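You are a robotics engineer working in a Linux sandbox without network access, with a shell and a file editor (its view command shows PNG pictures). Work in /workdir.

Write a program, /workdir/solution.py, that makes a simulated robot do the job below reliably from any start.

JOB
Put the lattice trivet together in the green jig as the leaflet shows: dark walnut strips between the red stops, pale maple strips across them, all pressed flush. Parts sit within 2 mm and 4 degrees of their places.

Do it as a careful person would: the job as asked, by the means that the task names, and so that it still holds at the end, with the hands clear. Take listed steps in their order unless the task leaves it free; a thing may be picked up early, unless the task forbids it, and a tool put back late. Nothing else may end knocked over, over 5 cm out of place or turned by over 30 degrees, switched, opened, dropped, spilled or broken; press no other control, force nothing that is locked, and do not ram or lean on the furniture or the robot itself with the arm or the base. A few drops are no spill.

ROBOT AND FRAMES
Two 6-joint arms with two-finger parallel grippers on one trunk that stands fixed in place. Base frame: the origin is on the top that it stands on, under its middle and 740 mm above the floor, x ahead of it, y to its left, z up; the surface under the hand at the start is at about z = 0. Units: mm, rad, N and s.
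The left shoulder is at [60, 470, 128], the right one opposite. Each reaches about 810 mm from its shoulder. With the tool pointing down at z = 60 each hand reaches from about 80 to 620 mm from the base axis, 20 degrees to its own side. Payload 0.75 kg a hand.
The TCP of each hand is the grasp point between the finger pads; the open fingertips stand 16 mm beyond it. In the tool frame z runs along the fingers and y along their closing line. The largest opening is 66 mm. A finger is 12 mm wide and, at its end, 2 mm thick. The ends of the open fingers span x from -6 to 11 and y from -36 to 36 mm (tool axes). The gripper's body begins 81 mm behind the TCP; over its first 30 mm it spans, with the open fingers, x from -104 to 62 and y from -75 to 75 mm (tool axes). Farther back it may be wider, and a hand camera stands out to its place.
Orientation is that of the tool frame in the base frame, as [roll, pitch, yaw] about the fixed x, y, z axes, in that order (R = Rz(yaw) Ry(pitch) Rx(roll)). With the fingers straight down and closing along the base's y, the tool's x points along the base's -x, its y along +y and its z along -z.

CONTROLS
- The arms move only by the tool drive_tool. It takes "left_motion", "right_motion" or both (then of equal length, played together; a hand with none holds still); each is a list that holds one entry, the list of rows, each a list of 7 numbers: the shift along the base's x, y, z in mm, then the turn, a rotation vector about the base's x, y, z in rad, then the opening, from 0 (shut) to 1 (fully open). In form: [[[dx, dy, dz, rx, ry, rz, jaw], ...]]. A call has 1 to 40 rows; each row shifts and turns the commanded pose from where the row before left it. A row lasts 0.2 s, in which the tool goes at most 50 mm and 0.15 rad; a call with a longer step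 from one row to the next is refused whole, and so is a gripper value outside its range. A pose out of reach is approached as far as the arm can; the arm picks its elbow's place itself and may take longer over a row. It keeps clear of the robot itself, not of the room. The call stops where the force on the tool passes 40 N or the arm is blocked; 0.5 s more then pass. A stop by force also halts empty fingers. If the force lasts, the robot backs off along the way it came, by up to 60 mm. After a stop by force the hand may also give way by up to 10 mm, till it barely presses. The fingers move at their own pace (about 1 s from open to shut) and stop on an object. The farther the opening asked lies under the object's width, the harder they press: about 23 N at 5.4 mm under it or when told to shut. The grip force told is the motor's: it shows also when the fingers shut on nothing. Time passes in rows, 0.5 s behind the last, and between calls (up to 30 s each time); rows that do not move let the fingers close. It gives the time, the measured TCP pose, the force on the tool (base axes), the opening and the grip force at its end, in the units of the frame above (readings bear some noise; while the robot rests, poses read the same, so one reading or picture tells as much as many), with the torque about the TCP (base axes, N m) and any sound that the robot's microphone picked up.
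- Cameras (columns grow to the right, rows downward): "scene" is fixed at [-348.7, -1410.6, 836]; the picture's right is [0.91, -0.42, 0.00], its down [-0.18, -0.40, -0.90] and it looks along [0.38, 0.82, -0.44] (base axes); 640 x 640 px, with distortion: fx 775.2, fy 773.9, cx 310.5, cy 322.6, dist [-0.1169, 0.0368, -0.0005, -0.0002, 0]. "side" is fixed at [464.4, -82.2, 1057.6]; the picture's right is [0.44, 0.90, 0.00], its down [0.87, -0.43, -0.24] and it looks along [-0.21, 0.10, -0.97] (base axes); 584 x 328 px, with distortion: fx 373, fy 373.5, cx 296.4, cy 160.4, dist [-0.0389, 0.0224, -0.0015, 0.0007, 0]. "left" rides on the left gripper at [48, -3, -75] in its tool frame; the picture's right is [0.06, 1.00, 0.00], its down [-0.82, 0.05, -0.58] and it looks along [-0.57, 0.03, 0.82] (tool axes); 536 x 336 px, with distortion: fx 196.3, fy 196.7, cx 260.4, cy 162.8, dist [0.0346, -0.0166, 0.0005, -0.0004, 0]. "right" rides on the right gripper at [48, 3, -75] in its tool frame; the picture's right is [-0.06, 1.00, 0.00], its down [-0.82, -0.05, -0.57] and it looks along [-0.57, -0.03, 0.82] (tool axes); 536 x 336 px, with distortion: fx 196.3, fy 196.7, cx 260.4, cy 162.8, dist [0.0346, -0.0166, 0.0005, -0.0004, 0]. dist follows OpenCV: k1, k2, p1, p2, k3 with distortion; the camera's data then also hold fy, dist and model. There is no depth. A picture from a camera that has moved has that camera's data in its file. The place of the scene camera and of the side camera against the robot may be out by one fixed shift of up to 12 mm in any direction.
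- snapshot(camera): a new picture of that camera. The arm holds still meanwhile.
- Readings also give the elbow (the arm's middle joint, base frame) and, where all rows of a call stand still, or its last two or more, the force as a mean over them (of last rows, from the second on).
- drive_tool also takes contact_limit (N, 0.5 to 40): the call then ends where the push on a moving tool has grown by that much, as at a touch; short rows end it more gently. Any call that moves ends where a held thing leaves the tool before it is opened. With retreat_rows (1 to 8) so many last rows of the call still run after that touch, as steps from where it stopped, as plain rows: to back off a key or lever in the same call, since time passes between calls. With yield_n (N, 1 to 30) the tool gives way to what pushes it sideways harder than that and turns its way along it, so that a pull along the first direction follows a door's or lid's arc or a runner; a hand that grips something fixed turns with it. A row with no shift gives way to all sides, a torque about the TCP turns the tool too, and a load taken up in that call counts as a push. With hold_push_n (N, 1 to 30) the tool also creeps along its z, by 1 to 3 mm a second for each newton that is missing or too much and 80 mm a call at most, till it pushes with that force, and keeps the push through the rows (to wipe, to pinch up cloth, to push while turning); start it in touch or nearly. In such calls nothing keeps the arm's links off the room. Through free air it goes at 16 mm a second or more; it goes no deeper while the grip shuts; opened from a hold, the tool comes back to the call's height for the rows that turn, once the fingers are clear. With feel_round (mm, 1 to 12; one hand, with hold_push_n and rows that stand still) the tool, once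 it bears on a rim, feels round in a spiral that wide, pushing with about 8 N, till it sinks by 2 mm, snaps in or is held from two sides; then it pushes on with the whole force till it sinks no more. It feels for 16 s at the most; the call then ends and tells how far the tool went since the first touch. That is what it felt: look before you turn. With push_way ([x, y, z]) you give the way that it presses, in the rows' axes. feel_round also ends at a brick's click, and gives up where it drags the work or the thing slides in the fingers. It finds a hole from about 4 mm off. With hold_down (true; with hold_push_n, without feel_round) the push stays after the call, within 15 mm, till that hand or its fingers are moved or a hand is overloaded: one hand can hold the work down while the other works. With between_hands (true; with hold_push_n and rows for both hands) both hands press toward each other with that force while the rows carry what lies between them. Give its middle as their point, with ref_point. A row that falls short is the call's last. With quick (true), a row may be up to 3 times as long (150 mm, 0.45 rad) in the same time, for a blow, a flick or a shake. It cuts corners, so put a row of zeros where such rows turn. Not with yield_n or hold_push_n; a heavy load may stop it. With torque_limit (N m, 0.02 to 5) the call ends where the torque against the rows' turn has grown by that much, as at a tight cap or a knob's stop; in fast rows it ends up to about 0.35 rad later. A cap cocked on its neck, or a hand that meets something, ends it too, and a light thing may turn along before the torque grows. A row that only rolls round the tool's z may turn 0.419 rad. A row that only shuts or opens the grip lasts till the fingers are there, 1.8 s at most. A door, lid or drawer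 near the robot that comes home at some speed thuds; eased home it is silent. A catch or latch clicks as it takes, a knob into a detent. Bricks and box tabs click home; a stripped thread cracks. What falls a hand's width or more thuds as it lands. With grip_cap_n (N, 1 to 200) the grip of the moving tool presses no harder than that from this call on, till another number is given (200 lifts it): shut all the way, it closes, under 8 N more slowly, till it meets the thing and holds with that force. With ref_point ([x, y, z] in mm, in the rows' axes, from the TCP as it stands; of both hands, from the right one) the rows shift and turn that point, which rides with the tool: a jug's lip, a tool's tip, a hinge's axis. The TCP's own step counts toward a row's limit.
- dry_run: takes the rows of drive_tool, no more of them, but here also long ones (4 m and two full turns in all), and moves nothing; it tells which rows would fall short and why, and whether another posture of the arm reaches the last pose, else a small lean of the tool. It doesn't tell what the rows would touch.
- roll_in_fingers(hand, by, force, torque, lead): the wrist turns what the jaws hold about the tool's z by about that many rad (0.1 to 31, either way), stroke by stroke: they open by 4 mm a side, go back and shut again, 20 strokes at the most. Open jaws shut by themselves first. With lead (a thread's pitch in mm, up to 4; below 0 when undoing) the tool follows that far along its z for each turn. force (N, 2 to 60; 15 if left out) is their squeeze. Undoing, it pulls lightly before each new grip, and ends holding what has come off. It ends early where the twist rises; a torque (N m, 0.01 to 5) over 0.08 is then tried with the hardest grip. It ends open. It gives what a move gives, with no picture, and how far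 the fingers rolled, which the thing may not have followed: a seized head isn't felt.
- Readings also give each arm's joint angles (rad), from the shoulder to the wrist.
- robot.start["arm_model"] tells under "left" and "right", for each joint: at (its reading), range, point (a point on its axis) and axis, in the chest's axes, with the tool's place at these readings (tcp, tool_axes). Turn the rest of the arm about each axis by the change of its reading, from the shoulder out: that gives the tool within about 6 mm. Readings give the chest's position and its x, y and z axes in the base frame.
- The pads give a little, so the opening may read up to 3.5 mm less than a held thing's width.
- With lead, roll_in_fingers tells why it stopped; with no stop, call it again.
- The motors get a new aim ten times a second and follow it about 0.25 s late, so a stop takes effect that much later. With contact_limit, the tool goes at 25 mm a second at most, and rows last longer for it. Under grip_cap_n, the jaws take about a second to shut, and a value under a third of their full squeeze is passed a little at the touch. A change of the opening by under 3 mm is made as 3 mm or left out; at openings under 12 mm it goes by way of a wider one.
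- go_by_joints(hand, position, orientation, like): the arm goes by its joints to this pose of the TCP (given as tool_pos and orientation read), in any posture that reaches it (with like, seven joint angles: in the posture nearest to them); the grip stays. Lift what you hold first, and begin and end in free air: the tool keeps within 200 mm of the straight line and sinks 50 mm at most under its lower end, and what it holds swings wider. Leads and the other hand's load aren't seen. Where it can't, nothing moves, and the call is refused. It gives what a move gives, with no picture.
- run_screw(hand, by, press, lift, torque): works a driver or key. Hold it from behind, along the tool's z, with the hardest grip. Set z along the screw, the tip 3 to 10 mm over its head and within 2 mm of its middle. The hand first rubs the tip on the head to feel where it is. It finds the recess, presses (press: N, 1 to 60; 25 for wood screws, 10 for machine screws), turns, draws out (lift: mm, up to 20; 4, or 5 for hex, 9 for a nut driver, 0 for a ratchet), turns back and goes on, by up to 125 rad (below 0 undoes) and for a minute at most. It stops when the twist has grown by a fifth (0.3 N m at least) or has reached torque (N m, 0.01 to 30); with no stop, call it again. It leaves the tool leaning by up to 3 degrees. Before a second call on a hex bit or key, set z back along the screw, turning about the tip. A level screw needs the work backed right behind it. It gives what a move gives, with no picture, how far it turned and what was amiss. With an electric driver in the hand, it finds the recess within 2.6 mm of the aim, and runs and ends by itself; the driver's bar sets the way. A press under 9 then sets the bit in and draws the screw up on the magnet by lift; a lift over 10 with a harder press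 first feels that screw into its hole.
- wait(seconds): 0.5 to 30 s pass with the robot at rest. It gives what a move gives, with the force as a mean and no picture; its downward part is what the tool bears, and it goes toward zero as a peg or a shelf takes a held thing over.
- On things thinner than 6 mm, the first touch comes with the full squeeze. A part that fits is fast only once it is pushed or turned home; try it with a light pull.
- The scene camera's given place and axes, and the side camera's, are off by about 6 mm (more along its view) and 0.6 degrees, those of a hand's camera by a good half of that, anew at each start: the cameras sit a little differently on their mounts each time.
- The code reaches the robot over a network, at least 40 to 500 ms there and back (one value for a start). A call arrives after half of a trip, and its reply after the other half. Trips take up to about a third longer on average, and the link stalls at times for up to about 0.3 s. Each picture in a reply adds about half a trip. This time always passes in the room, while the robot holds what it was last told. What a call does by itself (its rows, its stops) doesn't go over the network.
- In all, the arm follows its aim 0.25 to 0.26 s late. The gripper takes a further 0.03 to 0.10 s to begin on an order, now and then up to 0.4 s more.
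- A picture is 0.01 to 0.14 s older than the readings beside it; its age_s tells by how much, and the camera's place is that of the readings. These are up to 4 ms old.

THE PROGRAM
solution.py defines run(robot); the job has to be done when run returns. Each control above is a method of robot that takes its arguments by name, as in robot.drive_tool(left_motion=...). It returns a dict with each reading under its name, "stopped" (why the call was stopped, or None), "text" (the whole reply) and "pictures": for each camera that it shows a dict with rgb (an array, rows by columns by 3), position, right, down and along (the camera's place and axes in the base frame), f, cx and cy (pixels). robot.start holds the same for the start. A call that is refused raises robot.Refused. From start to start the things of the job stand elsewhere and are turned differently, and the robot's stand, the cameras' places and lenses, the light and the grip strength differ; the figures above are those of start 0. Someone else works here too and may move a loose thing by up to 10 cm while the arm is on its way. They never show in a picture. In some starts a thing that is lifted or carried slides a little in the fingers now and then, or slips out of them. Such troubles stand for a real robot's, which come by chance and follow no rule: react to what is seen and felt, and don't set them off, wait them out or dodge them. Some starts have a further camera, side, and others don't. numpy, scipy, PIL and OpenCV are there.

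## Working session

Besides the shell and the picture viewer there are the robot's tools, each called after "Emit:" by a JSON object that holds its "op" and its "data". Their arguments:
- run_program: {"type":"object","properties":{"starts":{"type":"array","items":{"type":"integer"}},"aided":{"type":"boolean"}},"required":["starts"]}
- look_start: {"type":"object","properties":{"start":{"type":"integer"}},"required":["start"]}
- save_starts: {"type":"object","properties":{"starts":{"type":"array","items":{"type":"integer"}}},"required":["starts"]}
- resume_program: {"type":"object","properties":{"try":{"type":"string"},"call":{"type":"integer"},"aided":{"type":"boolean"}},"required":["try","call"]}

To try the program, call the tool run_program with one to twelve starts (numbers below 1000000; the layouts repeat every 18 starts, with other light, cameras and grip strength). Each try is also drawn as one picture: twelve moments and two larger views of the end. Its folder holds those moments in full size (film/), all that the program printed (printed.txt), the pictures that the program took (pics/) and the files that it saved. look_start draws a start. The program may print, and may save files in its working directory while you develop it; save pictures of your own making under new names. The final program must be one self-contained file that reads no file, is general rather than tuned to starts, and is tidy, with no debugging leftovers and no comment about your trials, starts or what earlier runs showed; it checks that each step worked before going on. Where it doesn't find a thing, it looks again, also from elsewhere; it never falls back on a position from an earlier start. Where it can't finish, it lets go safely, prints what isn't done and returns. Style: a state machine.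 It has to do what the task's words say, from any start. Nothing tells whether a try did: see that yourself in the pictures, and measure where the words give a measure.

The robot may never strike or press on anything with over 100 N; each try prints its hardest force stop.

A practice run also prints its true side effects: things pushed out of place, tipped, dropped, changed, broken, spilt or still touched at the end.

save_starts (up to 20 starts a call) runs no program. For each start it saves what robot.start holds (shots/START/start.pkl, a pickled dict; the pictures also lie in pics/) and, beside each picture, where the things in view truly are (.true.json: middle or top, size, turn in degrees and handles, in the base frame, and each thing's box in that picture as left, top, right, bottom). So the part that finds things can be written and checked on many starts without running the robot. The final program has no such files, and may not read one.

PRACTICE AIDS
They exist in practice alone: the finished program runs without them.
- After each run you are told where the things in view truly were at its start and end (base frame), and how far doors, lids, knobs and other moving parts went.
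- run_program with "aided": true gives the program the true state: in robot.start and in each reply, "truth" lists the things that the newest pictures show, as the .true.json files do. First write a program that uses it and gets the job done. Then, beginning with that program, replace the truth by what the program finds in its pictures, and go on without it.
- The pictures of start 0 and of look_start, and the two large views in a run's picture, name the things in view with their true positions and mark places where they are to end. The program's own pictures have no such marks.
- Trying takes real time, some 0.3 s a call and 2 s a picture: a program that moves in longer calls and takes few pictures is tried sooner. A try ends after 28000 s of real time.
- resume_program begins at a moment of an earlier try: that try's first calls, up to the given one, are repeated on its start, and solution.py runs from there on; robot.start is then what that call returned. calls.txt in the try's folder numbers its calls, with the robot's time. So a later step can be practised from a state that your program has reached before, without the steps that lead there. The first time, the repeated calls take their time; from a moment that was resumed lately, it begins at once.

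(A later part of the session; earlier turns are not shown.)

```bash
cd /workdir; cat dev/p2.py
```

```text
# ---------------------------------------------------------------- edge models

BLOCK, STOP, PLATE, WALNUT, MAPLE, FINGER, TOOTH, ANY = range(8)
# For each kind of edge: the mix of red, green and blue that is larger inside than
# outside, and the least step that counts, as a share of the brightness there.
# A TOOTH of a walnut strip stands out from the notch behind it; ANY is any change of colour.
EDGE_MIX = np.array([[1, -1, 0], [1, -1, 0], [-1, 1, 0], [.6, -1.5, .4], [0, 0, 1],
                     [-.33, -.33, -.33], [.33, .33, .33], [0, 0, 0]], np.float32)
EDGE_STEP = np.array([0.05, 0.15, 0.05, 0.045, 0.025, 0.2, 0.06, 0.07])
SPACING = 2.5


@dataclass
class Shape:
    """Points on the edges of a rigid thing, and the boxes that it fills."""
    point: np.ndarray
    tangent: np.ndarray
    faces: np.ndarray
    kind: np.ndarray
    boxes: np.ndarray


def shape_of(parts):
    """Builds a Shape from convex parts, each a kind and its corners."""
    boxes = np.array([[np.min(c, axis=0), np.max(c, axis=0)] for _, c in parts], float)
    rows = []
    for kind, corners in parts:
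        hull = ConvexHull(corners)
        for i, simplex in enumerate(hull.simplices):
            for k, j in enumerate(hull.neighbors[i]):
                one, other = hull.equations[i, :3], hull.equations[j, :3]
                a, b = hull.points[np.delete(simplex, k)]
                length = np.linalg.norm(b - a)
                if j < i or one @ other > 0.999 or length < 6:
                    continue
                for s in np.linspace(2, length - 2, int(length / SPACING)):
                    rows.append(np.r_[a + (b - a) * s / length, (b - a) / length, one, other, kind])
    rows = np.array(rows)
    point, faces = rows[:, :3], rows[:, 6:12].reshape(-1, 2, 3)
    keep = np.ones(len(rows), bool)
    if len({kind for kind, _ in parts}) == 1:
        # Where two parts of one piece of wood meet, there is no edge.
        for k in (0, 1):
            probe = (point + 0.2 * faces[:, k] - 0.1 * faces[:, 1 - k])[:, None]
            square = abs(faces[:, k]).max(1) > 0.99
            keep &= ~(square & ((probe > boxes[:, 0]) & (probe < boxes[:, 1])).all(2).any(1))
    return Shape(point[keep], rows[keep, 3:6], faces[keep], rows[keep, 12].astype(int), boxes)


def box_corners(xs, ys, zs):
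    return list(itertools.product(xs, ys, zs))


def jig_shape():
    parts = [(PLATE, box_corners((-PLATE_HALF, PLATE_HALF), (-PLATE_HALF, PLATE_HALF), (-PLATE_TOP, 0)))]
    for x, y in itertools.product((np.arange(4) - 1.5) * PITCH, repeat=2):
        corners = []
        for half, zs in ((BLOCK_HALF, (0, BLOCK_TOP - CHAMFER)), (BLOCK_HALF - CHAMFER, (BLOCK_TOP,))):
            corners += box_corners((x - half, x + half), (y - half, y + half), zs)
        parts.append((BLOCK, corners))
    for row, side in itertools.product(range(-2, 3), (-1, 1)):
        y = (LONG if abs(row) < 2 else SHORT) / 2 + 0.4
        section = ((y, 0), (y, 3.2), (y + 1.4, 4.6), (y + 8.8, 4.6), (y + 8.8, 0))
        parts.append((STOP, [(row * PITCH + x, side * v, z) for x in (-6, 6) for v, z in section]))
    return shape_of(parts)


def notch_places(length):
    count = int(length / PITCH) + 1
    return (np.arange(count) - (count - 1) / 2) * PITCH


def strip_shape(wood, length):
    """Walnut strips have their notches up, maple strips down."""
    up = 1 if wood == WALNUT else -1
    sides, half = (-WIDTH / 2, WIDTH / 2), HEIGHT / 2
    parts = [(wood, box_corners((-length / 2, length / 2), sides, (-up * half, 0)))]
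    notches = notch_places(length)
    for a, b in zip(np.r_[-length / 2, notches + NOTCH / 2], np.r_[notches - NOTCH / 2, length / 2]):
        top = (a + CHAMFER * (a > -length / 2), b - CHAMFER * (b < length / 2))
        parts.append((wood, box_corners((a, b), sides, (0, up * (half - CHAMFER)))
                      + box_corners(top, sides, (up * half,))))
    return shape_of(parts)


JIG = jig_shape()
STOPS = slice(-10, None)
STRIPS = {(wood, length): strip_shape(wood, length)
          for wood in (WALNUT, MAPLE) for length in (LONG, SHORT)}

# One finger's outline as the hand camera sees it, y counted from its pad outward.
FINGER_FAR = np.array([[-1.9, 0.1, 16.6], [-16.4, 4.1, -23.4]])
FINGER_END = np.array([[-1.9, 0.1, 16.6], [7.5, 0.1, 16.6]])
FINGER_NEAR = np.array([[7.9, 2.0, 16.6], [14.2, 14.3, -13.4]])
FINGER_COVER = np.array([[-30.0, 7.0, -58.0], [-1.9, 0.1, 16.6], [7.9, 0.1, 16.6], [7.9, 2.0, 16.6],
                         [19.2, 23.5, -36.0], [20.0, 110.0, -36.0], [-30.0, 110.0, -58.0]])


@dataclass(eq=False)
class Body:
    """A shape at a pose.  With a covariance, a fit may move it.

    A tracked body is known closely enough for any edge of the picture to count as its own.
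    """
    shape: Shape
    pose: np.ndarray
    cov: np.ndarray = None
    tracked: bool = False
    shown: int = 0
    support: float = 0.0
    ends: tuple = (False, False)


class Strip(Body):
    """A strip of the kit at a pose."""

    def __init__(self, wood, length, pose, cov=None, tracked=False):
        super().__init__(STRIPS[wood, length], pose, cov, tracked)
        self.wood, self.length, self.likeness = wood, length, 0.0
        self.seen_from = None       # the camera's pose, if a search has found it

    @property
    def kind(self):
        return self.wood, self.length

    @property
    def roll(self):
        """By how many quarter turns about its length it is from standing as it is built in."""
        return round(np.arctan2(self.pose[2, 1], self.pose[2, 2]) / QUARTER)

    def is_fallen(self):
        """Whether it lies on its side or its back, or on other things."""
        return bool(self.roll) or self.pose[2, 3] > HEIGHT / 2 + 5

    def bed(self):
        """A frame in its middle with x along it and y level; a slight slope counts as none."""
        slope = np.arcsin(self.pose[2, 0])
        tilt = rotation((0, -slope * (abs(slope) > 2 * DEG), 0))
        return level(*self.pose[:3, 3], heading(self.pose)) @ frame(axes=tilt)

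    def at(self, pose, cov=None, tracked=False):
        return Strip(self.wood, self.length, pose, cov, tracked)

    def facing(self, direction):
        """The strip's pose, turned end for end if its x points against a direction."""
        return self.pose if self.pose[:3, 0] @ direction > 0 else self.pose @ HALF_TURN

    def line(self):
        return apply(self.pose, np.linspace((-self.length / 2, 0, 0), (self.length / 2, 0, 0), 15))

    def section(self):
        """Its width and height as it lies."""
        return (HEIGHT, WIDTH) if self.roll % 2 else (WIDTH, HEIGHT)

    def distance(self, points):
        """How far points lie from the strip's middle line, seen from above."""
        local = apply(inverse(level(*self.pose[:3, 3], heading(self.pose))), points)
        return np.hypot(np.maximum(abs(local[..., 0]) - self.length / 2, 0), local[..., 1])

    def miss(self, goal):
        """Where its two ends lie from those of a goal pose: along, across and up."""
        ends = np.array([[-self.length / 2, 0, 0], [self.length / 2, 0, 0]])
        return apply(inverse(goal) @ self.facing(goal[:3, 0]), ends) - ends

    def is_borne_out(self):
        """Whether the last fit found the strip's edges, colour and notches where they should be."""
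        enough = 0.8 if self.tracked else (0.85 if self.wood == MAPLE else 0.72) - 0.1 * bool(self.roll)
        return self.support > enough and self.shown > 40 and self.likeness > (0.55 if self.tracked else 0.3)

    def is_clear(self):
        return self.is_borne_out() and all(self.ends)

    def is_sure(self):
        """False for a strip that a search has found by a poor fit."""
        return self.seen_from is None or self.support + self.likeness / 2 > 1.3

    def merit(self):
        """Rates the last fit, to choose among several."""
        return self.is_borne_out() + self.support + self.likeness / 2 + 0.2 * sum(self.ends)


# ---------------------------------------------------------------- pictures

class Picture:
    """A hand camera's picture and its lens."""

    def __init__(self, data):
        self.rgb = cv2.GaussianBlur(data["rgb"].astype(np.float32), (0, 0), 0.6)
        self.focal = np.array([data["f"], data.get("fy", data["f"])])
        self.middle = np.array([data["cx"], data["cy"]])
        self.dist = np.array(data.get("dist", np.zeros(5)), float)
        axes = np.array([data["right"], data["down"], data["along"]]).T
        self.read_pose = frame(data["position"], Rotation.from_matrix(axes).as_matrix())
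        self.free = np.ones(self.rgb.shape[:2], np.uint8)

    def project(self, camera, points):
        local = (points - camera[:3, 3]) @ camera[:3, :3]
        depth = np.maximum(local[..., 2], 0.3 * np.linalg.norm(local, axis=-1))
        x, y = local[..., 0] / depth, local[..., 1] / depth
        r = np.minimum(x * x + y * y, 3.0)
        k1, k2, p1, p2, k3 = self.dist
        scale = 1 + r * (k1 + r * (k2 + r * k3))
        return np.stack([x * scale + 2 * p1 * x * y + p2 * (r + 2 * x * x),
                         y * scale + 2 * p2 * x * y + p1 * (r + 2 * y * y)], -1) * self.focal + self.middle

    def colours(self, pixels):
        return cv2.remap(self.rgb, pixels.astype(np.float32), None, cv2.INTER_LINEAR,
                         borderMode=cv2.BORDER_REPLICATE)

    def is_free(self, pixels):
        """Whether pixels lie in the picture and clear of the fingers."""
        x, y = np.moveaxis(np.rint(pixels).astype(int), -1, 0)
        rows, columns = self.free.shape
        inside = (x > 1) & (x < columns - 2) & (y > 1) & (y < rows - 2)
        return inside & (self.free[y * inside, x * inside] > 0)

    def hide_fingers(self, mount, opening):
        self.free[:] = 1
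        for side in (-1, 1):
            corners = (FINGER_COVER + (0, opening / 2, 0)) * (1, side, 1)
            outline = np.concatenate([np.linspace(a, b, 12) for a, b in zip(corners, np.roll(corners, -1, 0))])
            cv2.fillPoly(self.free, [np.rint(self.project(mount, outline)).astype(np.int32)], 0)
        self.free = cv2.erode(self.free, np.ones((7, 7), np.uint8))

    def normals(self, camera, points, tangents, outward):
        """Pixels of edge points, the edges' outward normals there and pixels per mm along them."""
        pixels = self.project(camera, points)
        along = (self.project(camera, points + 0.1 * tangents) - pixels) / 0.1
        scale = np.linalg.norm(along, axis=1) + 1e-9
        normals = along[:, ::-1] * (-1, 1) / scale[:, None]
        side = ((self.project(camera, points + 0.1 * outward) - pixels) * normals).sum(1)
        return pixels, normals * np.where(side < 0, -1, 1)[:, None], scale

    def steps(self, pixels, normals, kinds, reach):
        """Offsets along the normals, and each edge's step there in units of the least that counts."""
        offsets = np.arange(-reach - 1, reach + 1.01, 0.25)
        probes = pixels[:, None] + offsets[:, None] * normals[:, None]
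        colours, free = self.colours(probes), self.is_free(probes)
        change, mean = colours[:, :-8] - colours[:, 8:], (colours[:, :-8] + colours[:, 8:]) / 2 + 1
        steps = (change * EDGE_MIX[kinds][:, None]).sum(2)
        # A change of hue weighs more than one of brightness, which a shadow makes too.
        hue = change - mean * (change.sum(2) / mean.sum(2))[..., None]
        steps = np.where((kinds == ANY)[:, None], np.hypot(change.mean(2), 2 * np.linalg.norm(hue, axis=2)), steps)
        least = EDGE_STEP[kinds] * colours.mean((1, 2)) + np.where(kinds == ANY, 4, 1)
        return offsets[4:-4], steps * free[:, :-8] * free[:, 8:] / least[:, None]

    def find_edges(self, pixels, normals, kinds, reach):
        """Searches along each normal; gives the edge's pixel and whether there is one."""
        offsets, steps = self.steps(pixels, normals, kinds, reach)
        best = (steps * np.exp(-0.5 * (offsets / reach) ** 2)).argmax(1)
        peak = steps[np.arange(len(best)), best]
        share = np.maximum(steps - 0.6 * peak[:, None], 0) * (abs(offsets - offsets[best, None]) <= 2)
        shift = (share * offsets).sum(1) / (share.sum(1) + 1e-9)
        return pixels + shift[:, None] * normals, (peak > 1) & (abs(offsets[best]) < reach)

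    def slopes(self, camera, points, normals):
        """How far a point's image moves along its normal for each mm that the point moves."""
        pixels = self.project(camera, points)
        return np.stack([((self.project(camera, points + 0.01 * axis) - pixels) * normals).sum(1) / 0.01
                         for axis in np.eye(3)], 1)

    def plan_view(self, camera, ground):
        """Colours at a grid of world points, and where the picture shows them well."""
        pixels = self.project(camera, ground)
        rays = ground - camera[:3, 3]
        rays /= np.linalg.norm(rays, axis=-1, keepdims=True)
        return self.colours(pixels) + 1, self.is_free(pixels) & (rays[..., 2] < -0.3) & (rays @ camera[:3, 2] > 0.5)


def crosses_boxes(eye, points, body, margin, beyond, parts=slice(None)):
    """Whether the rays from the eye to the points (or on, beyond them) pass through parts of a body."""
    back = inverse(body.pose)
    start = apply(back, eye)
    rays = (apply(back, points) - start)[:, None] + 1e-9
    one = (body.shape.boxes[parts, 0] - margin - start) / rays
    other = (body.shape.boxes[parts, 1] + margin - start) / rays
    enter, leave = np.minimum(one, other).max(2), np.maximum(one, other).min(2)
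    return ((enter < leave) & (leave > 0) & (beyond | (enter < 1))).any(1)


def visible_edges(picture, camera, body, others):
    """A body's edge points that the picture should show, with pixels, normals, kinds and weights."""
    shape, eye = body.shape, camera[:3, 3]
    facing = np.einsum("ij,ikj->ik", apply(inverse(body.pose), eye) - shape.point, shape.faces)
    use = facing[:, 0] * facing[:, 1] < 0
    outward = shape.faces.sum(1)
    if shape.kind[0] == MAPLE and not body.tracked:
        # Maple hardly stands out from the bench, but its lit top does from all around it.
        upward = shape.faces @ body.pose[2, :3] > 0.71
        use = (upward & (facing > 0)).any(1)
        outward = (shape.faces * ~upward[..., None]).sum(1)
    index = np.flatnonzero(use)
    points = apply(body.pose, shape.point[index])
    rays = points - eye
    use = picture.is_free(picture.project(camera, points))
    use &= rays @ camera[:3, 2] > 0.5 * np.linalg.norm(rays, axis=1)
    index, points = index[use], points[use]
    use = ~crosses_boxes(eye, points, body, -0.8, False)
    kinds = np.where(body.tracked, ANY, shape.kind[index])
    if shape.kind[0] == WALNUT or body.tracked:
        # An edge with more of the same strip behind it shows only at the teeth of a walnut strip.
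        backed, rays = crosses_boxes(eye, points, body, -0.8, True), points - eye
        kinds[backed & (np.hypot(*rays[:, :2].T) > -rays[:, 2])] = TOOTH
        use &= ~backed | (body.tracked and shape.kind[0] == WALNUT) & (abs(shape.tangent[index, 1]) > 0.9)
< truncated lines 307-349 >
...(body.pose, body.shape.point[index])
                miss = ((target - picture.project(eye.pose, points)) * normals).sum(1) - swell[kinds]
                slopes = picture.slopes(eye.pose, points, normals)
                rows = np.zeros((len(index), size))
                rows[np.arange(len(index)), 6 * len(loose) + kinds] = 1
                for sign, b in ((-1, eye), (1, body)):
                    if id(b) in column:
                        rows[:, column[id(b)]:column[id(b)] + 6] = sign * np.c_[
                            slopes, np.cross(points - b.pose[:3, 3], slopes)]
                noise = reach / 5
                trust = found * weight / (noise ** 2 + miss ** 2)
                information += rows.T @ (rows * trust[:, None])
                pull += rows.T @ (trust * miss)
            change = np.linalg.solve(information, pull)
            for i, b in enumerate(loose):
                b.pose = moved(b.pose, change[6 * i:6 * i + 6])
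            swell += change[6 * len(loose):]
    cov = np.linalg.inv(information)
    for i, b in enumerate(loose):
        b.cov = cov[6 * i:6 * i + 6, 6 * i:6 * i + 6]
    for body, index, target, normals, kinds, weight, found in edges:
        miss = ((target - picture.project(eye.pose, apply(body.pose, body.shape.point[index]))) * normals).sum(1)
        good = found & (abs(miss - swell[kinds]) < 1.3)
        body.support = float(weight @ good / weight.sum())
        if body.shape is not JIG and good.any():
            body.ends = ends_shown(picture, body, index[good], target[good], normals[good])
    return eye.pose


def ends_shown(picture, strip, index, pixels, normals):
    """For each end of a strip: whether its edge was found, with another colour beyond it."""
    shape, kind = strip.shape, strip.wood
    probes = pixels[:, None] + np.array([-2.0, 3.0, 6.0])[:, None] * normals[:, None]
    colours = picture.colours(probes)
    tone = colours @ EDGE_MIX[kind]
    plain = np.median(tone[:, 0]) - tone[:, 1:].max(1) > EDGE_STEP[kind] * colours.mean()
    across = abs(shape.tangent[index, 1 + strip.roll % 2]) > 0.9
    plain = (plain | strip.tracked) & picture.is_free(probes[:, 1]) & across
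    x = shape.point[index, 0] / shape.boxes[0, 1, 0]
    return tuple(bool((plain & (side * x > 0.999)).sum() >= 2) for side in (-1, 1))


# ---------------------------------------------------------------- finding things

def find_mount(picture, nominal, opening):
    """Where the camera truly sits on the tool, from the fingertips in its picture; or None."""
    points, tangents, outward = [], [], []
    for side in (-1, 1):
        for (a, b), count in ((FINGER_FAR, 14), (FINGER_END, 8), (FINGER_NEAR, 14)):
            for share in np.linspace(0.15, 0.85, count):
                point = a + (b - a) * share
                points.append((point + (0, opening / 2, 0)) * (1, side, 1))
                tangents.append((b - a) * (1, side, 1) / np.linalg.norm(b - a))
                outward.append((point - (3, 4, 4)) * (1, side, 1))
    points, tangents, outward = np.array(points), np.array(tangents), np.array(outward)
    kinds = np.full(len(points), FINGER)
    _, normals, _ = picture.normals(nominal, points, tangents, outward)
    shifts = np.array(list(itertools.product(np.arange(-11, 11.1, 1.0), np.arange(-11, 11.1, 1.0),
                                             np.arange(-14, 14.1, 2.0))))
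    pixels = picture.project(nominal, points - shifts[:, None])
    inner, outer = (picture.colours(pixels + s * normals).mean(2) + 5 for s in (-2.0, 2.0))
    mount = frame(nominal[:3, 3] + shifts[np.minimum(np.log(outer / inner), 0.7).sum(1).argmax()], nominal[:3, :3])
    prior = np.linalg.inv(spread(nominal, 5, 0.3))
    for reach in (4, 3, 2.5, 2.5):
        pixels, normals, _ = picture.normals(mount, points, tangents, outward)
        target, found = picture.find_edges(pixels, normals, kinds, reach)
        miss = ((target - pixels) * normals).sum(1)
        slopes = picture.slopes(mount, points, normals)
        rows = -np.c_[slopes, np.cross(points - mount[:3, 3], slopes)]
        trust = found / ((reach / 4) ** 2 + miss ** 2)
        mount = moved(mount, np.linalg.solve(prior + rows.T @ (rows * trust[:, None]),
                                             prior @ gap(nominal, mount) + rows.T @ (trust * miss)))
    return mount if np.mean(found & (abs(miss) < 0.8)) > 0.7 else None


def ground_grid(middle, half, step, z):
    ticks = np.arange(-half, half + 0.1, step)
    x, y = np.meshgrid(middle[0] + ticks, middle[1] + ticks)
    return np.stack([x, y, np.full_like(x, z)], -1)


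def greenness(colours):
    red, green, blue = np.moveaxis(colours, -1, 0)
    return ((2 * green - red - blue) > 0.055 * colours.sum(-1)) & (green > 0.97 * red)


def find_jig(picture, camera):
    """The jig's pose as seen from a roughly known camera pose, or None."""
    step = 3.0
    ground = ground_grid(camera[:2, 3] + 150 * camera[:2, 2], 600, step, PLATE_TOP)
    colours, valid = picture.plan_view(camera, ground)
    green = (np.where(greenness(colours), 1, -1) * valid).astype(np.float32)
    around = ground_grid((0, 0), 195, step, 0)
    guesses = []
    for yaw in np.arange(-45, 45, 3) * DEG:
        local = abs(apply(level(0, 0, 0, -yaw), around)[..., :2])
        block = (abs(local % PITCH - PITCH / 2) < BLOCK_HALF).all(-1) & (local < 2 * PITCH).all(-1)
        out = local.max(-1) - PLATE_HALF
        pattern = np.select([block, out < 0, out < 18], [-2, 1, -0.5]).astype(np.float32)
        score = cv2.filter2D(green, -1, pattern, borderType=cv2.BORDER_CONSTANT)
        guesses.append((score.max(), *ground.reshape(-1, 3)[score.argmax()], yaw))
    _, x, y, z, yaw = max(guesses)
    best, most = None, 0
    for quarter, dx, dy in [(q, *d) for d in ((0, 0), (7, 0), (-7, 0), (0, 7), (0, -7)) for q in (0, 1)]:
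        pose = level(x + dx, y + dy, z, yaw + quarter * np.pi / 2)
        jig = Body(JIG, pose, spread(pose, 12, 4))
        fit(picture, camera, None, [jig], (10, 8, 5, 3, 2.5))
        if jig.support > most and jig.shown > 250:
            best, most = jig, jig.support
        if quarter and most > 0.85:
            break
    return best.pose if most > 0.7 else None


def bar_guesses(picture, camera, wood, z, others):
    """Places where the plan view shows a further bar of this wood's colour: (score, strip)."""
    step, eye, middle = 2.0, camera[:3, 3], camera[:2, 3] + 200 * camera[:2, 2]
    ground = ground_grid(middle, 280, step, z + (HEIGHT / 2 if wood == MAPLE else 3))
    colours, valid = picture.plan_view(camera, ground)
    if wood == MAPLE:
        tone, flank, enough = np.log(colours[..., 2]), 6, 0.12
    else:
        dark = -np.log(colours[..., 1])
        tone, flank, enough = dark - 0.6 * (colours[..., 0] < 1.12 * colours[..., 1]), 8, 0.4
    # Where a known strip of that wood shows, there is neither a further bar nor anything to mar one's flank.
    known = np.zeros(valid.shape, np.uint8)
    for other in others:
        if other.shape.kind[0] == wood:
            corners = box_corners(*np.outer((other.length + 2, WIDTH + 2, HEIGHT + 2), (-0.5, 0.5)))
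            rays = apply(other.pose, corners) - eye
            cells = (eye + rays * (ground[0, 0, 2] - eye[2]) / rays[:, 2:] - ground[0, 0])[:, :2] / step
            cv2.fillConvexPoly(known, cv2.convexHull(np.rint(cells).astype(np.int32)), 1)
    tone = np.where(valid, tone, np.nan)
    tone = np.dstack([np.where(known, np.nan, tone), np.where(known, -9, tone)]).astype(np.float32)
    size = tone.shape[0]
    centre = (size - 1) / 2
    guesses = []
    for yaw in np.arange(-90, 90, 3.0):
        core, sides = cv2.split(cv2.warpAffine(tone, cv2.getRotationMatrix2D((centre, centre), yaw, 1), (size, size),
                                               borderValue=(np.nan, np.nan)))
        ridge = (np.minimum(np.roll(core, 1, 0), np.roll(core, -1, 0))
                 - np.maximum(np.roll(sides, flank, 0), np.roll(sides, -flank, 0)))
        vote = np.nan_to_num(np.clip(ridge / enough, 0, 1) - 0.4).astype(np.float32)
        for length in (LONG, SHORT):
            inner, outer = (cv2.boxFilter(vote, -1, (int(n / step) | 1, 1), normalize=False,
                                          borderType=cv2.BORDER_CONSTANT) for n in (length, length + 40))
            score = 2 * inner - outer
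            peaks = (score == cv2.dilate(score, np.ones((9, 41), np.uint8))) & (inner > 12)
            for row, col in zip(*np.nonzero(peaks)):
                pose = level(*middle, z, yaw * DEG) @ frame(((col - centre) * step, (row - centre) * step, 0))
                guesses.append((score[row, col], Strip(wood, length, pose)))
    return guesses


def likeness(picture, camera, strip, others):
    """From 0 to 1: how well the two halves of a strip's upper face show its wood and its notches."""
    wide, high = strip.section()
    bed = rolled(strip.pose, -strip.roll * QUARTER)
    in_notch, beside = [-5, -2.5, 0, 2.5, 5], [-16, -13, -11, 11, 13, 16]
    notch, y, offset = np.meshgrid(notch_places(strip.length), (-0.27 * wide, 0.27 * wide), in_notch + beside,
                                   indexing="ij")
    points = apply(bed, np.c_[(notch + offset).ravel(), y.ravel(), np.full(y.size, high / 2)])
    pixels = picture.project(camera, points)
    seen = picture.is_free(pixels)
    for other in others:
        seen &= ~crosses_boxes(camera[:3, 3], points, other, 0, False)
    colours = picture.colours(pixels[None]).reshape(*y.shape, 3)[seen.reshape(y.shape).all((1, 2))] + 1
    if not len(colours):
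        return 0.0
    notches, wood = np.split(colours, [len(in_notch)], axis=2)
    # Against the lit bench, maple is as bright and no redder; walnut is dark and, unlike a shadow, purplish.
    red, green, blue = np.median(wood, axis=(0, 1, 2)) / np.percentile(picture.rgb[picture.free > 0], 80, axis=0)
    coloured = {MAPLE: green > 0.87 and red < 1.05 * green, WALNUT: green < 0.8 and red * blue > 1.04 * green ** 2}
    if not coloured[strip.wood]:
        return 0.0
    change = np.log(notches / np.median(wood, axis=2, keepdims=True))
    contrast = np.median(np.hypot(change.mean(3), 2 * change.std(3)).max(2), axis=0)
    _, across, up = (1 if strip.wood == WALNUT else -1) * strip.pose[:3, 2] @ bed[:3, :3]
    expected = up + across * np.array([-1, 1]) > 0.5
    return float(1 - abs(contrast / max(contrast.max(), 0.3) - expected).max())


def track(picture, camera, strip, others):
    """Fits a strip that may have shifted a little: tries many poses by its covariance, refines the best."""
    strip = strip.at(strip.pose, strip.cov, True)
    root, draws = np.linalg.cholesky(strip.cov), np.random.default_rng(0).standard_normal((12000, 6))
    expected = strip.pose
    for scale in (1.0, 0.3):
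        index, pixels, normals, kinds, weight = visible_edges(picture, camera, strip, others)
        if len(index) < 10:
            return strip
        offsets, steps = picture.steps(pixels, normals, kinds, 30)
        merit = cv2.GaussianBlur((steps / (2 + abs(steps))).astype(np.float32), (9, 1), 2)
        # The few edges that run across the strip are all that tell its place along it.
        weight = weight * np.where(abs(strip.shape.tangent[index, 1]) > 0.9, 4, 1)
        points = apply(strip.pose, strip.shape.point[index])
        slopes = picture.slopes(camera, points, normals)
        changes = scale * np.r_[draws, draws[:4000] / 4] @ root.T
        shifts = changes @ np.c_[slopes, np.cross(points - strip.pose[:3, 3], slopes)].T
        columns = np.clip(np.rint((shifts - offsets[0]) * 4), 0, len(offsets) - 1).astype(int)
        unlikely = np.linalg.norm(np.linalg.solve(root, (changes + gap(strip.pose, expected)).T), axis=0)
        score = merit[np.arange(len(index)), columns] @ weight - 1.5 * unlikely
        strip.pose = moved(strip.pose, changes[score.argmax()])
    fit(picture, camera, None, [strip], (2.5, 2.5, 2), others)
    return strip


def refit(picture, camera, strip, others):
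    """Fits a loose strip's outline to a picture, from the best of a few starts along its length.

    The outline of a fallen walnut strip tells too little, so then its other edges are fitted too.
    """
    near = picture.focal[0] / np.linalg.norm(strip.pose[:3, 3] - camera[:3, 3])
    doubt = np.sqrt(strip.pose[:3, 0] @ strip.cov[:3, :3] @ strip.pose[:3, 0])
    trials = []
    for shift in (0, -doubt, doubt, -2 * doubt, 2 * doubt):
        trial = strip.at(strip.pose @ frame((shift, 0, 0)), strip.cov)
        fit(picture, camera, None, [trial], (3 + 4 * near, 3 + 2 * near, 3, 2.5), others)
        trial.likeness = likeness(picture, camera, trial, others)
        trials.append(trial)
        if trial.support < 0.4 or trial.is_clear() and trial.likeness > 0.7:
            break
    best = max(trials, key=Strip.merit)
    if strip.wood == WALNUT and best.is_fallen() and best.support > 0.45 and best.likeness > 0.15:
        best = track(picture, camera, best.at(best.pose, strip.cov + spread(best.pose, (5, 0, 0), 0)), others)
        best.likeness = likeness(picture, camera, best, others)
    return best


def examine(picture, camera, strip, others):
    """Fits a strip that may have fallen, on each of its four sides; gives the best fit."""
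    trials = []
    for quarter in range(4):
        guess = strip.at(rolled(strip.pose, quarter * QUARTER), spread(strip.pose, (6, 5, 5), (4, 3, 3)))
        trials.append(refit(picture, camera, guess, others))
        if trials[-1].support < 0.3:
            break
    return max(trials, key=Strip.merit)


def coincides(camera, strip, others):
    """Whether a strip would show where a known strip of its wood does."""
    alike = [other for other in others if other.shape.kind[0] == strip.wood]
    return any(crosses_boxes(camera[:3, 3], strip.line(), other, 2, True).mean() > 0.5 for other in alike)


def find_strips(picture, camera, wood, others, fallen):
    """The further strips of one wood that a picture shows from end to end.

    They stand on the bench or, if they may have fallen, lie on any side and on other things.
    """
    levels = HEIGHT / 2 + np.array([0, 15, 30] if fallen else [0])
    guesses = [guess for z in levels for guess in bar_guesses(picture, camera, wood, z, others)]
    found, tried = [], []
    for _, guess in sorted(guesses, key=lambda guess: -guess[0]):
        known = [*others, *filter(Strip.is_sure, found)]
        if any(other.kind == guess.kind and abs(other.miss(guess.pose)).max() < 14 for other in tried):
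            continue
        if not coincides(camera, guess, known):
            tried.append(guess)
            guess.cov = spread(guess.pose, (6, 5, 2.5), (0.5, 0.8, 3))
            strip = (examine if fallen else refit)(picture, camera, guess, known)
            if strip.is_clear():
                strip.seen_from = camera
                found.append(strip)
            elif len(tried) > len(found) + 6 + 3 * len(levels):
                break
    return found
```

```bash
cd /workdir; cat dev/p3.py dev/p4.py
```

```text
# ---------------------------------------------------------------- arms

JOINTS = [0, 1, 3, 4, 5, 6]
STIFFNESS = np.array([60.0, 310.0, 300.0, 60.0, 60.0, 30.0]) * 1000
ROW_SHIFT, ROW_TURN = 48.0, 0.14
REACH = 585.0
# How much each joint's sag and dead band may change over a move of one radian,
# and how far the tool strays from its aim in any one call.
LAG_DRIFT = np.array([1, 12, 12, 3, 4, 1, 4, 4, 3, 1.5, 1.5, 2]) * 1e-3
SCATTER = np.array([0.7, 0.7, 0.9, 2e-3, 2e-3, 2.5e-3])


class Stopped(Exception):
    """A move could not be made to its end."""


class Blocked(Stopped):
    """A move through what should be free air has ended on something."""


def fingers_at(pose, lean=0.0):
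    """The tool with its fingertips at a pose: pointing down, looking along x, its wrist drawn back by lean."""
    return pose @ frame(axes=rotation((0, -lean, 0)) @ np.diag([-1.0, 1.0, -1.0])) @ frame(-TIP)


def drawn_back(tool, distance, sideways=0.0):
    """A pose of the tool, moved back along its fingers and toward its camera's side."""
    return tool @ frame((sideways, 0, -distance))


class Arm:
    """One arm: its kinematics, what its readings lack, and moves that allow for friction.

    A joint comes to rest short of its command by a sag and by a dead band against the
    way it went.  Both are learnt from each free move and added to the next.
    """

    def __init__(self, robot, hand):
        self.robot, self.hand = robot, hand
        model, chest = robot.start["arm_model"][hand], np.array(robot.start["chest position"])
        self.points = np.array(model["point"])[JOINTS] + chest
        self.axes = np.array(model["axis"])[JOINTS]
        self.axes /= np.linalg.norm(self.axes, axis=1)[:, None]
        self.home = np.array(model["at"])[JOINTS]
        self.home_pose = frame(model["tcp"] + chest, Rotation.from_matrix(np.array(model["tool_axes"]).T).as_matrix())
        self.shoulder = self.points[1]
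        self.side = np.sign(self.shoulder[1])
        self.offsets, self.error = np.zeros(6), np.zeros(6)
        self.sag, self.band = np.array([[0, -14, -10, 0, 0, 0], [5, 9, 6, 2, 2, 4]]) * 1e-3
        self.lag_cov = np.diag((LAG_DRIFT / 2) ** 2)
        self.take(robot.start)
        self.command, self.opening = self.angles, FULL_OPENING
        self.read_mount = inverse(self.read_pose) @ Picture(robot.start["pictures"][hand]).read_pose
        self.mount = None

    def take(self, reply):
        self.angles = np.array(reply[self.hand + "_joint angles"])[JOINTS]
        self.width = reply[self.hand + "_width"]
        self.force = np.array(reply[self.hand + "_ft_force"])
        self.refine(frame(reply[self.hand + "_tool_pos"],
                          Rotation.from_euler("xyz", reply[self.hand + "_orientation"]).as_matrix()))

    def refine(self, read_pose):
        """Makes the joint angles agree with a reading of the tool's pose, which is finer than theirs."""
        self.read_pose = read_pose
        pose, slopes = self.forward(self.angles)
        self.angles = self.angles + np.linalg.solve(slopes, gap(read_pose, pose))

    def picture(self):
        """A new picture of the hand camera.  Its place tells how far the arm has crept."""
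        picture = Picture(self.robot.snapshot(camera=self.hand)["pictures"][self.hand])
        self.refine(picture.read_pose @ inverse(self.read_mount))
        if self.mount is not None:
            picture.hide_fingers(self.mount, self.width)
        return picture

    def forward(self, angles):
        """The tool's pose at these joint angles, and how each joint changes it."""
        chain, points, axes = np.eye(4), [], []
        for point, axis, angle in zip(self.points, self.axes, angles - self.home):
            points.append(apply(chain, point))
            axes.append(chain[:3, :3] @ axis)
            turn = rotation(axis * angle)
            chain = chain @ frame(point - turn @ point, turn)
        pose = chain @ self.home_pose
        return pose, np.hstack([np.cross(axes, pose[:3, 3] - points), axes]).T

    def solve(self, pose, angles):
        """The joint readings, near the given ones, at which the tool truly has this pose."""
        goal, angles = moved(pose, -self.error), angles + self.offsets
        for _ in range(40):
            there, slopes = self.forward(angles)
            step = np.linalg.solve(slopes, gap(goal, there))
            angles = angles + step / max(1, abs(step).max() / 0.3)
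            if abs(step).max() < 1e-4:
                return angles - self.offsets
        raise Stopped("the pose is out of reach")

    @property
    def pose(self):
        return moved(self.forward(self.angles + self.offsets)[0], self.error)

    def wrist(self, pose):
        """Where the wrist lies from the shoulder at this pose of the tool."""
        return pose[:3, 3] - 200 * pose[:3, 2] - self.shoulder

    def stretch(self, pose):
        return np.linalg.norm(self.wrist(pose))

    def bearing(self, point):
        return np.arctan2(point[1] - self.shoulder[1], point[0] - self.shoulder[0])

    def twist(self, pose):
        """The camera's heading, counted from straight away from the shoulder."""
        return wrap(heading(pose @ HALF_TURN) - self.bearing(pose[:3, 3]))

    def within_reach(self, pose):
        """The pose, shifted toward or away from the shoulder as far as need be."""
        wrist = self.wrist(pose)
        out = np.linalg.norm(wrist[:2])
        wanted = np.clip(out, 240, np.sqrt((REACH - 20) ** 2 - wrist[2] ** 2))
        return frame(np.r_[wrist[:2] * (wanted / out - 1), 0]) @ pose

    def line(self, start, goal, speed, about=np.eye(4)):
        """Poses from start to goal that ease in and out.  The frame about, on the tool, goes straight."""
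        turn = self.twist(goal) + self.bearing(goal[:3, 3]) - self.twist(start) - self.bearing(start[:3, 3])
        turn = np.array([0, 0, 0, 0, 0, turn])
        rest = gap(moved(goal @ about, -turn), start @ about)
        count = int(max(np.linalg.norm(rest[:3]), 260 * np.linalg.norm((rest + turn)[3:])) * 1.5 / speed) + 2
        shares = (1 - np.cos(np.linspace(0, np.pi, count + 1)[1:])) / 2
        return [moved(moved(start @ about, rest * share), turn * share) @ inverse(about) for share in shares]

    def route(self, goals, speed=35.0, about=np.eye(4)):
        starts = [self.pose, *goals]
        return [pose for start, goal in zip(starts, goals) for pose in self.line(start, goal, speed, about)]

    def rows(self, commands):
        poses = [self.forward(command)[0] for command in (self.command, *commands)]
        return [gap(pose, last) for last, pose in zip(poses, poses[1:])]

    def path(self, poses):
        """The joint angles at each of a row of poses."""
        return list(itertools.accumulate(poses, lambda last, pose: self.solve(pose, last), initial=self.angles))[1:]

    def can_follow(self, poses):
        """Asks the robot whether the tool can pass through these poses."""
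        try:
            commands = self.path(poses)
        except Stopped:
            return False
        chosen = np.unique(np.linspace(0, len(poses) - 1, 36).round().astype(int))
        rows = [[*map(float, row), self.opening / FULL_OPENING] for row in self.rows([commands[i] for i in chosen])]
        text = self.robot.dry_run(**{self.hand + "_motion": [rows]})["text"]
        if "fall short" in text: print("   dry:", text[:200])  #DBG
        return "fall short" not in text

    def send(self, commands):
        """Plays joint commands as rows of the tool."""
        rows = []
        for step in self.rows(commands):
            parts = int(max(np.linalg.norm(step[:3]) / ROW_SHIFT, np.linalg.norm(step[3:]) / ROW_TURN)) + 1
            rows += [[*map(float, step / parts), self.opening / FULL_OPENING]] * parts
        for first in range(0, len(rows), 40):
            reply = self.robot.drive_tool(**{self.hand + "_motion": [rows[first:first + 40]]})
            self.take(reply)
            if reply["stopped"]:
                self.command = self.angles
                raise Stopped(reply["stopped"])
        self.command = commands[-1]

    def follow(self, path, free=True):
        """Takes the joints along a path, one step a row; free tells that it should end without touching."""
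        angles, way, commands = self.angles, np.zeros(6), []
        for goal in path:
            going = abs(goal - angles) > 1.2e-3
            way, angles = np.where(going, np.sign(goal - angles), way), np.where(going, goal, angles)
            commands.append(np.where(way, goal, angles) + self.sag + way * self.band)
        self.lag_cov += np.diag((LAG_DRIFT * (0.03 + np.linalg.norm(angles - self.angles))) ** 2)
        self.send(commands)
        miss = self.forward(self.angles)[0][:3, 3] - self.forward(path[-1])[0][:3, 3]
        if np.linalg.norm(miss) > 40:
            self.command = self.angles
            raise Stopped("the arm fell short of its aim")
        if free and miss[2] > 4 and self.force[2] > 10:
            raise Blocked("something is in the way")
        if free and way.any():
            self.learn(way)

    def learn(self, way):
        """Updates sag and dead band from where the joints that moved have come to rest."""
        used = np.flatnonzero(way)
        rows = np.hstack([np.eye(6), np.diag(way)])[used]
        noise = (np.linalg.inv(self.forward(self.angles)[1]) * SCATTER)[used]
        gain = self.lag_cov @ rows.T @ np.linalg.inv(rows @ self.lag_cov @ rows.T + noise @ noise.T)
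        change = gain @ (self.command - self.angles - self.sag - way * self.band)[used]
        self.sag, self.band = self.sag + change[:6], np.maximum(self.band + change[6:], 0)
        self.lag_cov -= gain @ rows @ self.lag_cov

    def go(self, *goals, speed=35.0, free=True, about=np.eye(4)):
        self.follow(self.path(self.route(goals, speed, about)), free)

    def approach(self, pose):
        """Comes down to a pose with a run-up of every joint, so that friction acts alike each time."""
        goal = self.solve(pose, self.angles)
        down = goal - self.solve(raised(pose, 8), goal)
        run_up = np.where(down < -5e-4, -1, 1) * np.maximum(abs(down), 8e-3)
        halfway = (self.angles + goal - run_up) / 2
        self.follow([halfway] + [goal - run_up * share for share in (1, 1, 0.7, 0.35, 0.1, 0)])

    def jump(self, pose):
        """Goes by the joints, which also makes the robot's commanded pose known."""
        command = self.solve(pose, self.angles) + self.sag
        goal = self.forward(command)[0]
        self.take(self.robot.go_by_joints(hand=self.hand, position=goal[:3, 3].tolist(),
                                          orientation=Rotation.from_matrix(goal[:3, :3]).as_euler("xyz").tolist(),
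                                          like=np.insert(command, 2, 0).tolist()))
        self.command = command

    def set_opening(self, opening):
        if opening != self.opening:
            self.opening = opening
            self.send([self.command])

    def push(self, *forces):
        """Presses straight down from where the tool stands, with one force (N) a row."""
        yielding = -self.forward(self.angles)[1][2] / STIFFNESS
        friction = self.band * np.clip(yielding / 2e-4, -1, 1)
        self.send([self.angles + self.sag + force * yielding + (force > 0) * friction for force in forces])


# ---------------------------------------------------------------- the bench

WOOD_NAMES = {WALNUT: "walnut", MAPLE: "maple"}


@dataclass(frozen=True)
class Slot:
    """The place of one strip in the jig."""
    wood: int
    row: int

    @property
    def length(self):
        return LONG if abs(self.row) < 2 else SHORT

    @property
    def kind(self):
        return self.wood, self.length

    def strip(self, jig):
        offset = self.row * PITCH
        x, y, yaw = (offset, 0, np.pi / 2) if self.wood == WALNUT else (0, offset, 0)
        return Strip(self.wood, self.length, jig @ level(x, y, HEIGHT / 2, yaw), tracked=True)

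    def __str__(self):
        return f"{'long' if self.length == LONG else 'short'} {WOOD_NAMES[self.wood]} strip in row {self.row:+d}"


# The leaflet's steps, in its order.
STEPS = [[Slot(wood, row) for row in rows] for wood in (WALNUT, MAPLE) for rows in ((0, -1, 1), (-2, 2))]
KIT = {step[0].kind: len(step) for step in STEPS}

# Points on one finger in the tool frame, y counted from its pad outward, and on the gripper's rail.
FINGER_POINTS = np.array([[-2, 0, 16.5], [8, 0, 16.5], [-2, 2, 16.5], [8, 2, 16.5], [-5, 1, 7], [-5, 5, 7], [10, 5, 7],
                          [3, 10, -2], [3, 15, -13], [3, 24, -36]])
RAIL_POINTS = np.array(box_corners((-30, 0, 30), (-75, 75), (-81,)))


class Bench:
    """What is known of the jig and the strips, and the looks that tell it."""

    def __init__(self, arms):
        self.arms = arms
        self.jig = None
        self.sightings = []
        self.loose = []
        self.filled = []
        self.barred = []        # places where putting a strip down has failed

    def calibrate(self, arm, tool):
        """Adds a sighting of the tool in the jig's frame; refits all joint offsets and the jig's place."""
        for other, _, earlier in self.sightings:
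            if other is arm and np.linalg.norm(gap(tool, earlier) * (1, 1, 1, 200, 200, 200)) < 60:
                return
        self.sightings.append((arm, arm.angles, tool))
        prior = np.diag(np.r_[np.tile([1, 1.5, 1.5, 3, 3, 3], 2) * DEG, 1e3, 1e3, 10] ** -2.0)
        weight = np.array([1.2, 1.2, 1.2, 0.25 * DEG, 0.25 * DEG, 0.25 * DEG]) ** -2
        for _ in range(4):
            information = prior.copy()
            pull = -prior @ np.concatenate([a.offsets for a in self.arms] + [np.zeros(3)])
            for seen_by, angles, seen in self.sightings:
                pose, slopes = seen_by.forward(angles + seen_by.offsets)
                x, y, _ = pose[:3, 3] - self.jig[:3, 3]
                rows = np.zeros((6, 15))
                first = 6 * self.arms.index(seen_by)
                rows[:, first:first + 6] = slopes
                rows[[0, 1, 0, 1, 5], [12, 13, 14, 14, 14]] = -1, -1, y, -x, -1
                information += rows.T @ (rows * weight[:, None])
                pull += rows.T @ (weight * gap(self.jig @ seen, pose))
            change = np.linalg.solve(information, pull)
            for i, each in enumerate(self.arms):
                each.offsets = each.offsets + change[6 * i:6 * i + 6]
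            self.jig = moved(self.jig, np.r_[change[12:14], 0, 0, 0, change[14]])

    def sight_jig(self, arm, picture):
        """Searches a whole picture for the jig and calibrates by it; tells whether it was there."""
        if arm.mount is None:
            arm.mount = find_mount(picture, arm.read_mount, arm.width)
            if arm.mount is None:
                return False
            picture.hide_fingers(arm.mount, arm.width)
        seen = find_jig(picture, arm.pose @ arm.mount)
        if seen is not None:
            seen = seen if seen[0, 0] > 0 else seen @ HALF_TURN
            if self.jig is None:
                self.jig = level(*seen[:2, 3], PLATE_TOP, heading(seen))
            self.calibrate(arm, inverse(seen) @ arm.pose)
        return seen is not None

    def fixed(self):
        return [Body(JIG, self.jig)] + [slot.strip(self.jig) for slot in self.filled]

    def look(self, arm, held=None):
        """Takes a picture and, where it shows enough of the jig, corrects the arm's pose by it.

        A held strip is given at its pose in the tool frame.  Returns the picture and the camera's pose.
        """
        picture = arm.picture()
        arm.error = np.zeros(6)
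        bodies, tool = self.fixed(), arm.pose
        blockers = self.loose + ([held.at(tool @ held.pose)] if held else [])
        camera = fit(picture, tool @ arm.mount, spread(tool, 2.5, 0.7), bodies, (7, 5, 3, 2.5), blockers)
        if bodies[0].support > 0.7 and bodies[0].shown > 45:
            arm.error = gap(camera @ inverse(arm.mount), tool)
        DEBUG.look(self, arm, picture, camera, bodies, blockers)  #DBG
        return picture, arm.pose @ arm.mount

    def measure(self, picture, camera, slot):
        """The strip in a slot as a picture shows it, or None if it isn't to be seen there."""
        wanted = slot.strip(self.jig)
        others = [body for body in self.fixed() if not np.allclose(body.pose, wanted.pose) or body.shape is JIG]
        for shift, turn in (((0.3, 0.8, 2), (1, 1.5, 0.5)), ((4, 3, 3), (3, 2, 2))):
            strip = track(picture, camera, wanted.at(wanted.pose, spread(wanted.pose, shift, turn)), others)
            strip.likeness = likeness(picture, camera, strip, others)
            DEBUG.show(picture, camera, [strip], f"slot{slot.wood}{slot.row:+d}")  #DBG
            if strip.support > 0.72 and strip.shown > 25 and strip.likeness > 0.3:
                return strip
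        return None

    def open_slots(self):
        """The empty slots of the first step that isn't finished."""
        empty = ([slot for slot in step if slot not in self.filled] for step in STEPS)
        return next((slots for slots in empty if slots), [])

    def lacks(self, kind, sure=True):
        """Whether not every strip of a kind is accounted for; with sure, by a fit that leaves no doubt."""
        loose = [strip for strip in self.loose if strip.is_sure() or not sure]
        return sum(each.kind == kind for each in loose + self.filled) < KIT[kind]

    def is_on_jig(self, strip):
        return abs(apply(inverse(self.jig), strip.line())[:, :2]).max(1).min() < PLATE_HALF

    def is_contradicted(self, picture, camera, strip):
        """Whether a picture shows that a loose strip doesn't lie as it is thought to."""
        others = [body for body in self.fixed() + self.loose if body is not strip]
        _, shown = picture.plan_view(camera, strip.line()[None])
        if shown.mean() < 0.7:
            return False
        fitted = refit(picture, camera, strip.at(strip.pose, spread(strip.bed(), 5, (2, 1.5, 2))), others)
        plain = shown.all() and np.linalg.norm(gap(strip.pose, camera)[:3]) < 450
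        return fitted.shown > 60 and (fitted.support < 0.45 or plain and not fitted.is_borne_out())

    def is_mistaken(self, strip):
        """Whether a find is a part of the leaflet, or seems to have fallen where no strip is ever carried."""
        (x, y, _), (eye_x, eye_y, _) = apply(inverse(self.jig), [strip.pose[:3, 3], strip.seen_from[:3, 3]])
        on_leaflet = x > PLATE_HALF and abs(np.interp(PLATE_HALF, (eye_x, x), (eye_y, y))) < 230
        return on_leaflet or strip.is_fallen() and np.hypot(x, y) > 530

    def spot(self, picture, camera, fallen):
        """Brings the list of loose strips up to date by a picture; looks for fallen ones too, if asked."""
        strips = [strip for strip in self.loose if not self.is_contradicted(picture, camera, strip)]
        before = list(strips)  #DBG
        self.loose, rivals = list(filter(Strip.is_sure, strips)), [strip for strip in strips if not strip.is_sure()]
        for slot in self.open_slots() if fallen else ():
            strip = self.measure(picture, camera, slot) if self.lacks(slot.kind) else None
            if strip and not coincides(camera, strip, self.loose):
                strip.seen_from = camera
                (self.loose if strip.is_sure() else rivals).append(strip)
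        for wood in {wood for wood, _ in filter(self.lacks, KIT)}:
            rivals += find_strips(picture, camera, wood, self.fixed() + self.loose, fallen)
        for strip in sorted(rivals, key=Strip.merit, reverse=True):
            wanted = strip.is_sure() or self.lacks(strip.kind, sure=False)
            known = coincides(strip.seen_from, strip, self.fixed() + self.loose)
            if wanted and not known and not self.is_mistaken(strip):
                self.loose.append(strip)
        DEBUG.show(picture, camera, [s for s in self.loose if s not in before], "spot")  #DBG

    def clashes(self, tool, opening, strip):
        """How many points of the gripper come down on something other than this strip."""
        fingers = [(FINGER_POINTS + (0, width / 2, 0)) * (1, side, 1)
                   for side in (-1, 1) for width in (WIDTH + 2, opening)]
        points, above = apply(tool, np.concatenate([*fingers, RAIL_POINTS])), tool[:3, 3] + (0, 0, 1e5)
        others = [body for body in self.fixed() + self.loose if body is not strip]
        return (sum(crosses_boxes(above, points, body, 1.0, False).sum() for body in others)
                + (apply(tool, RAIL_POINTS)[:, 2] < 7).sum())
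```

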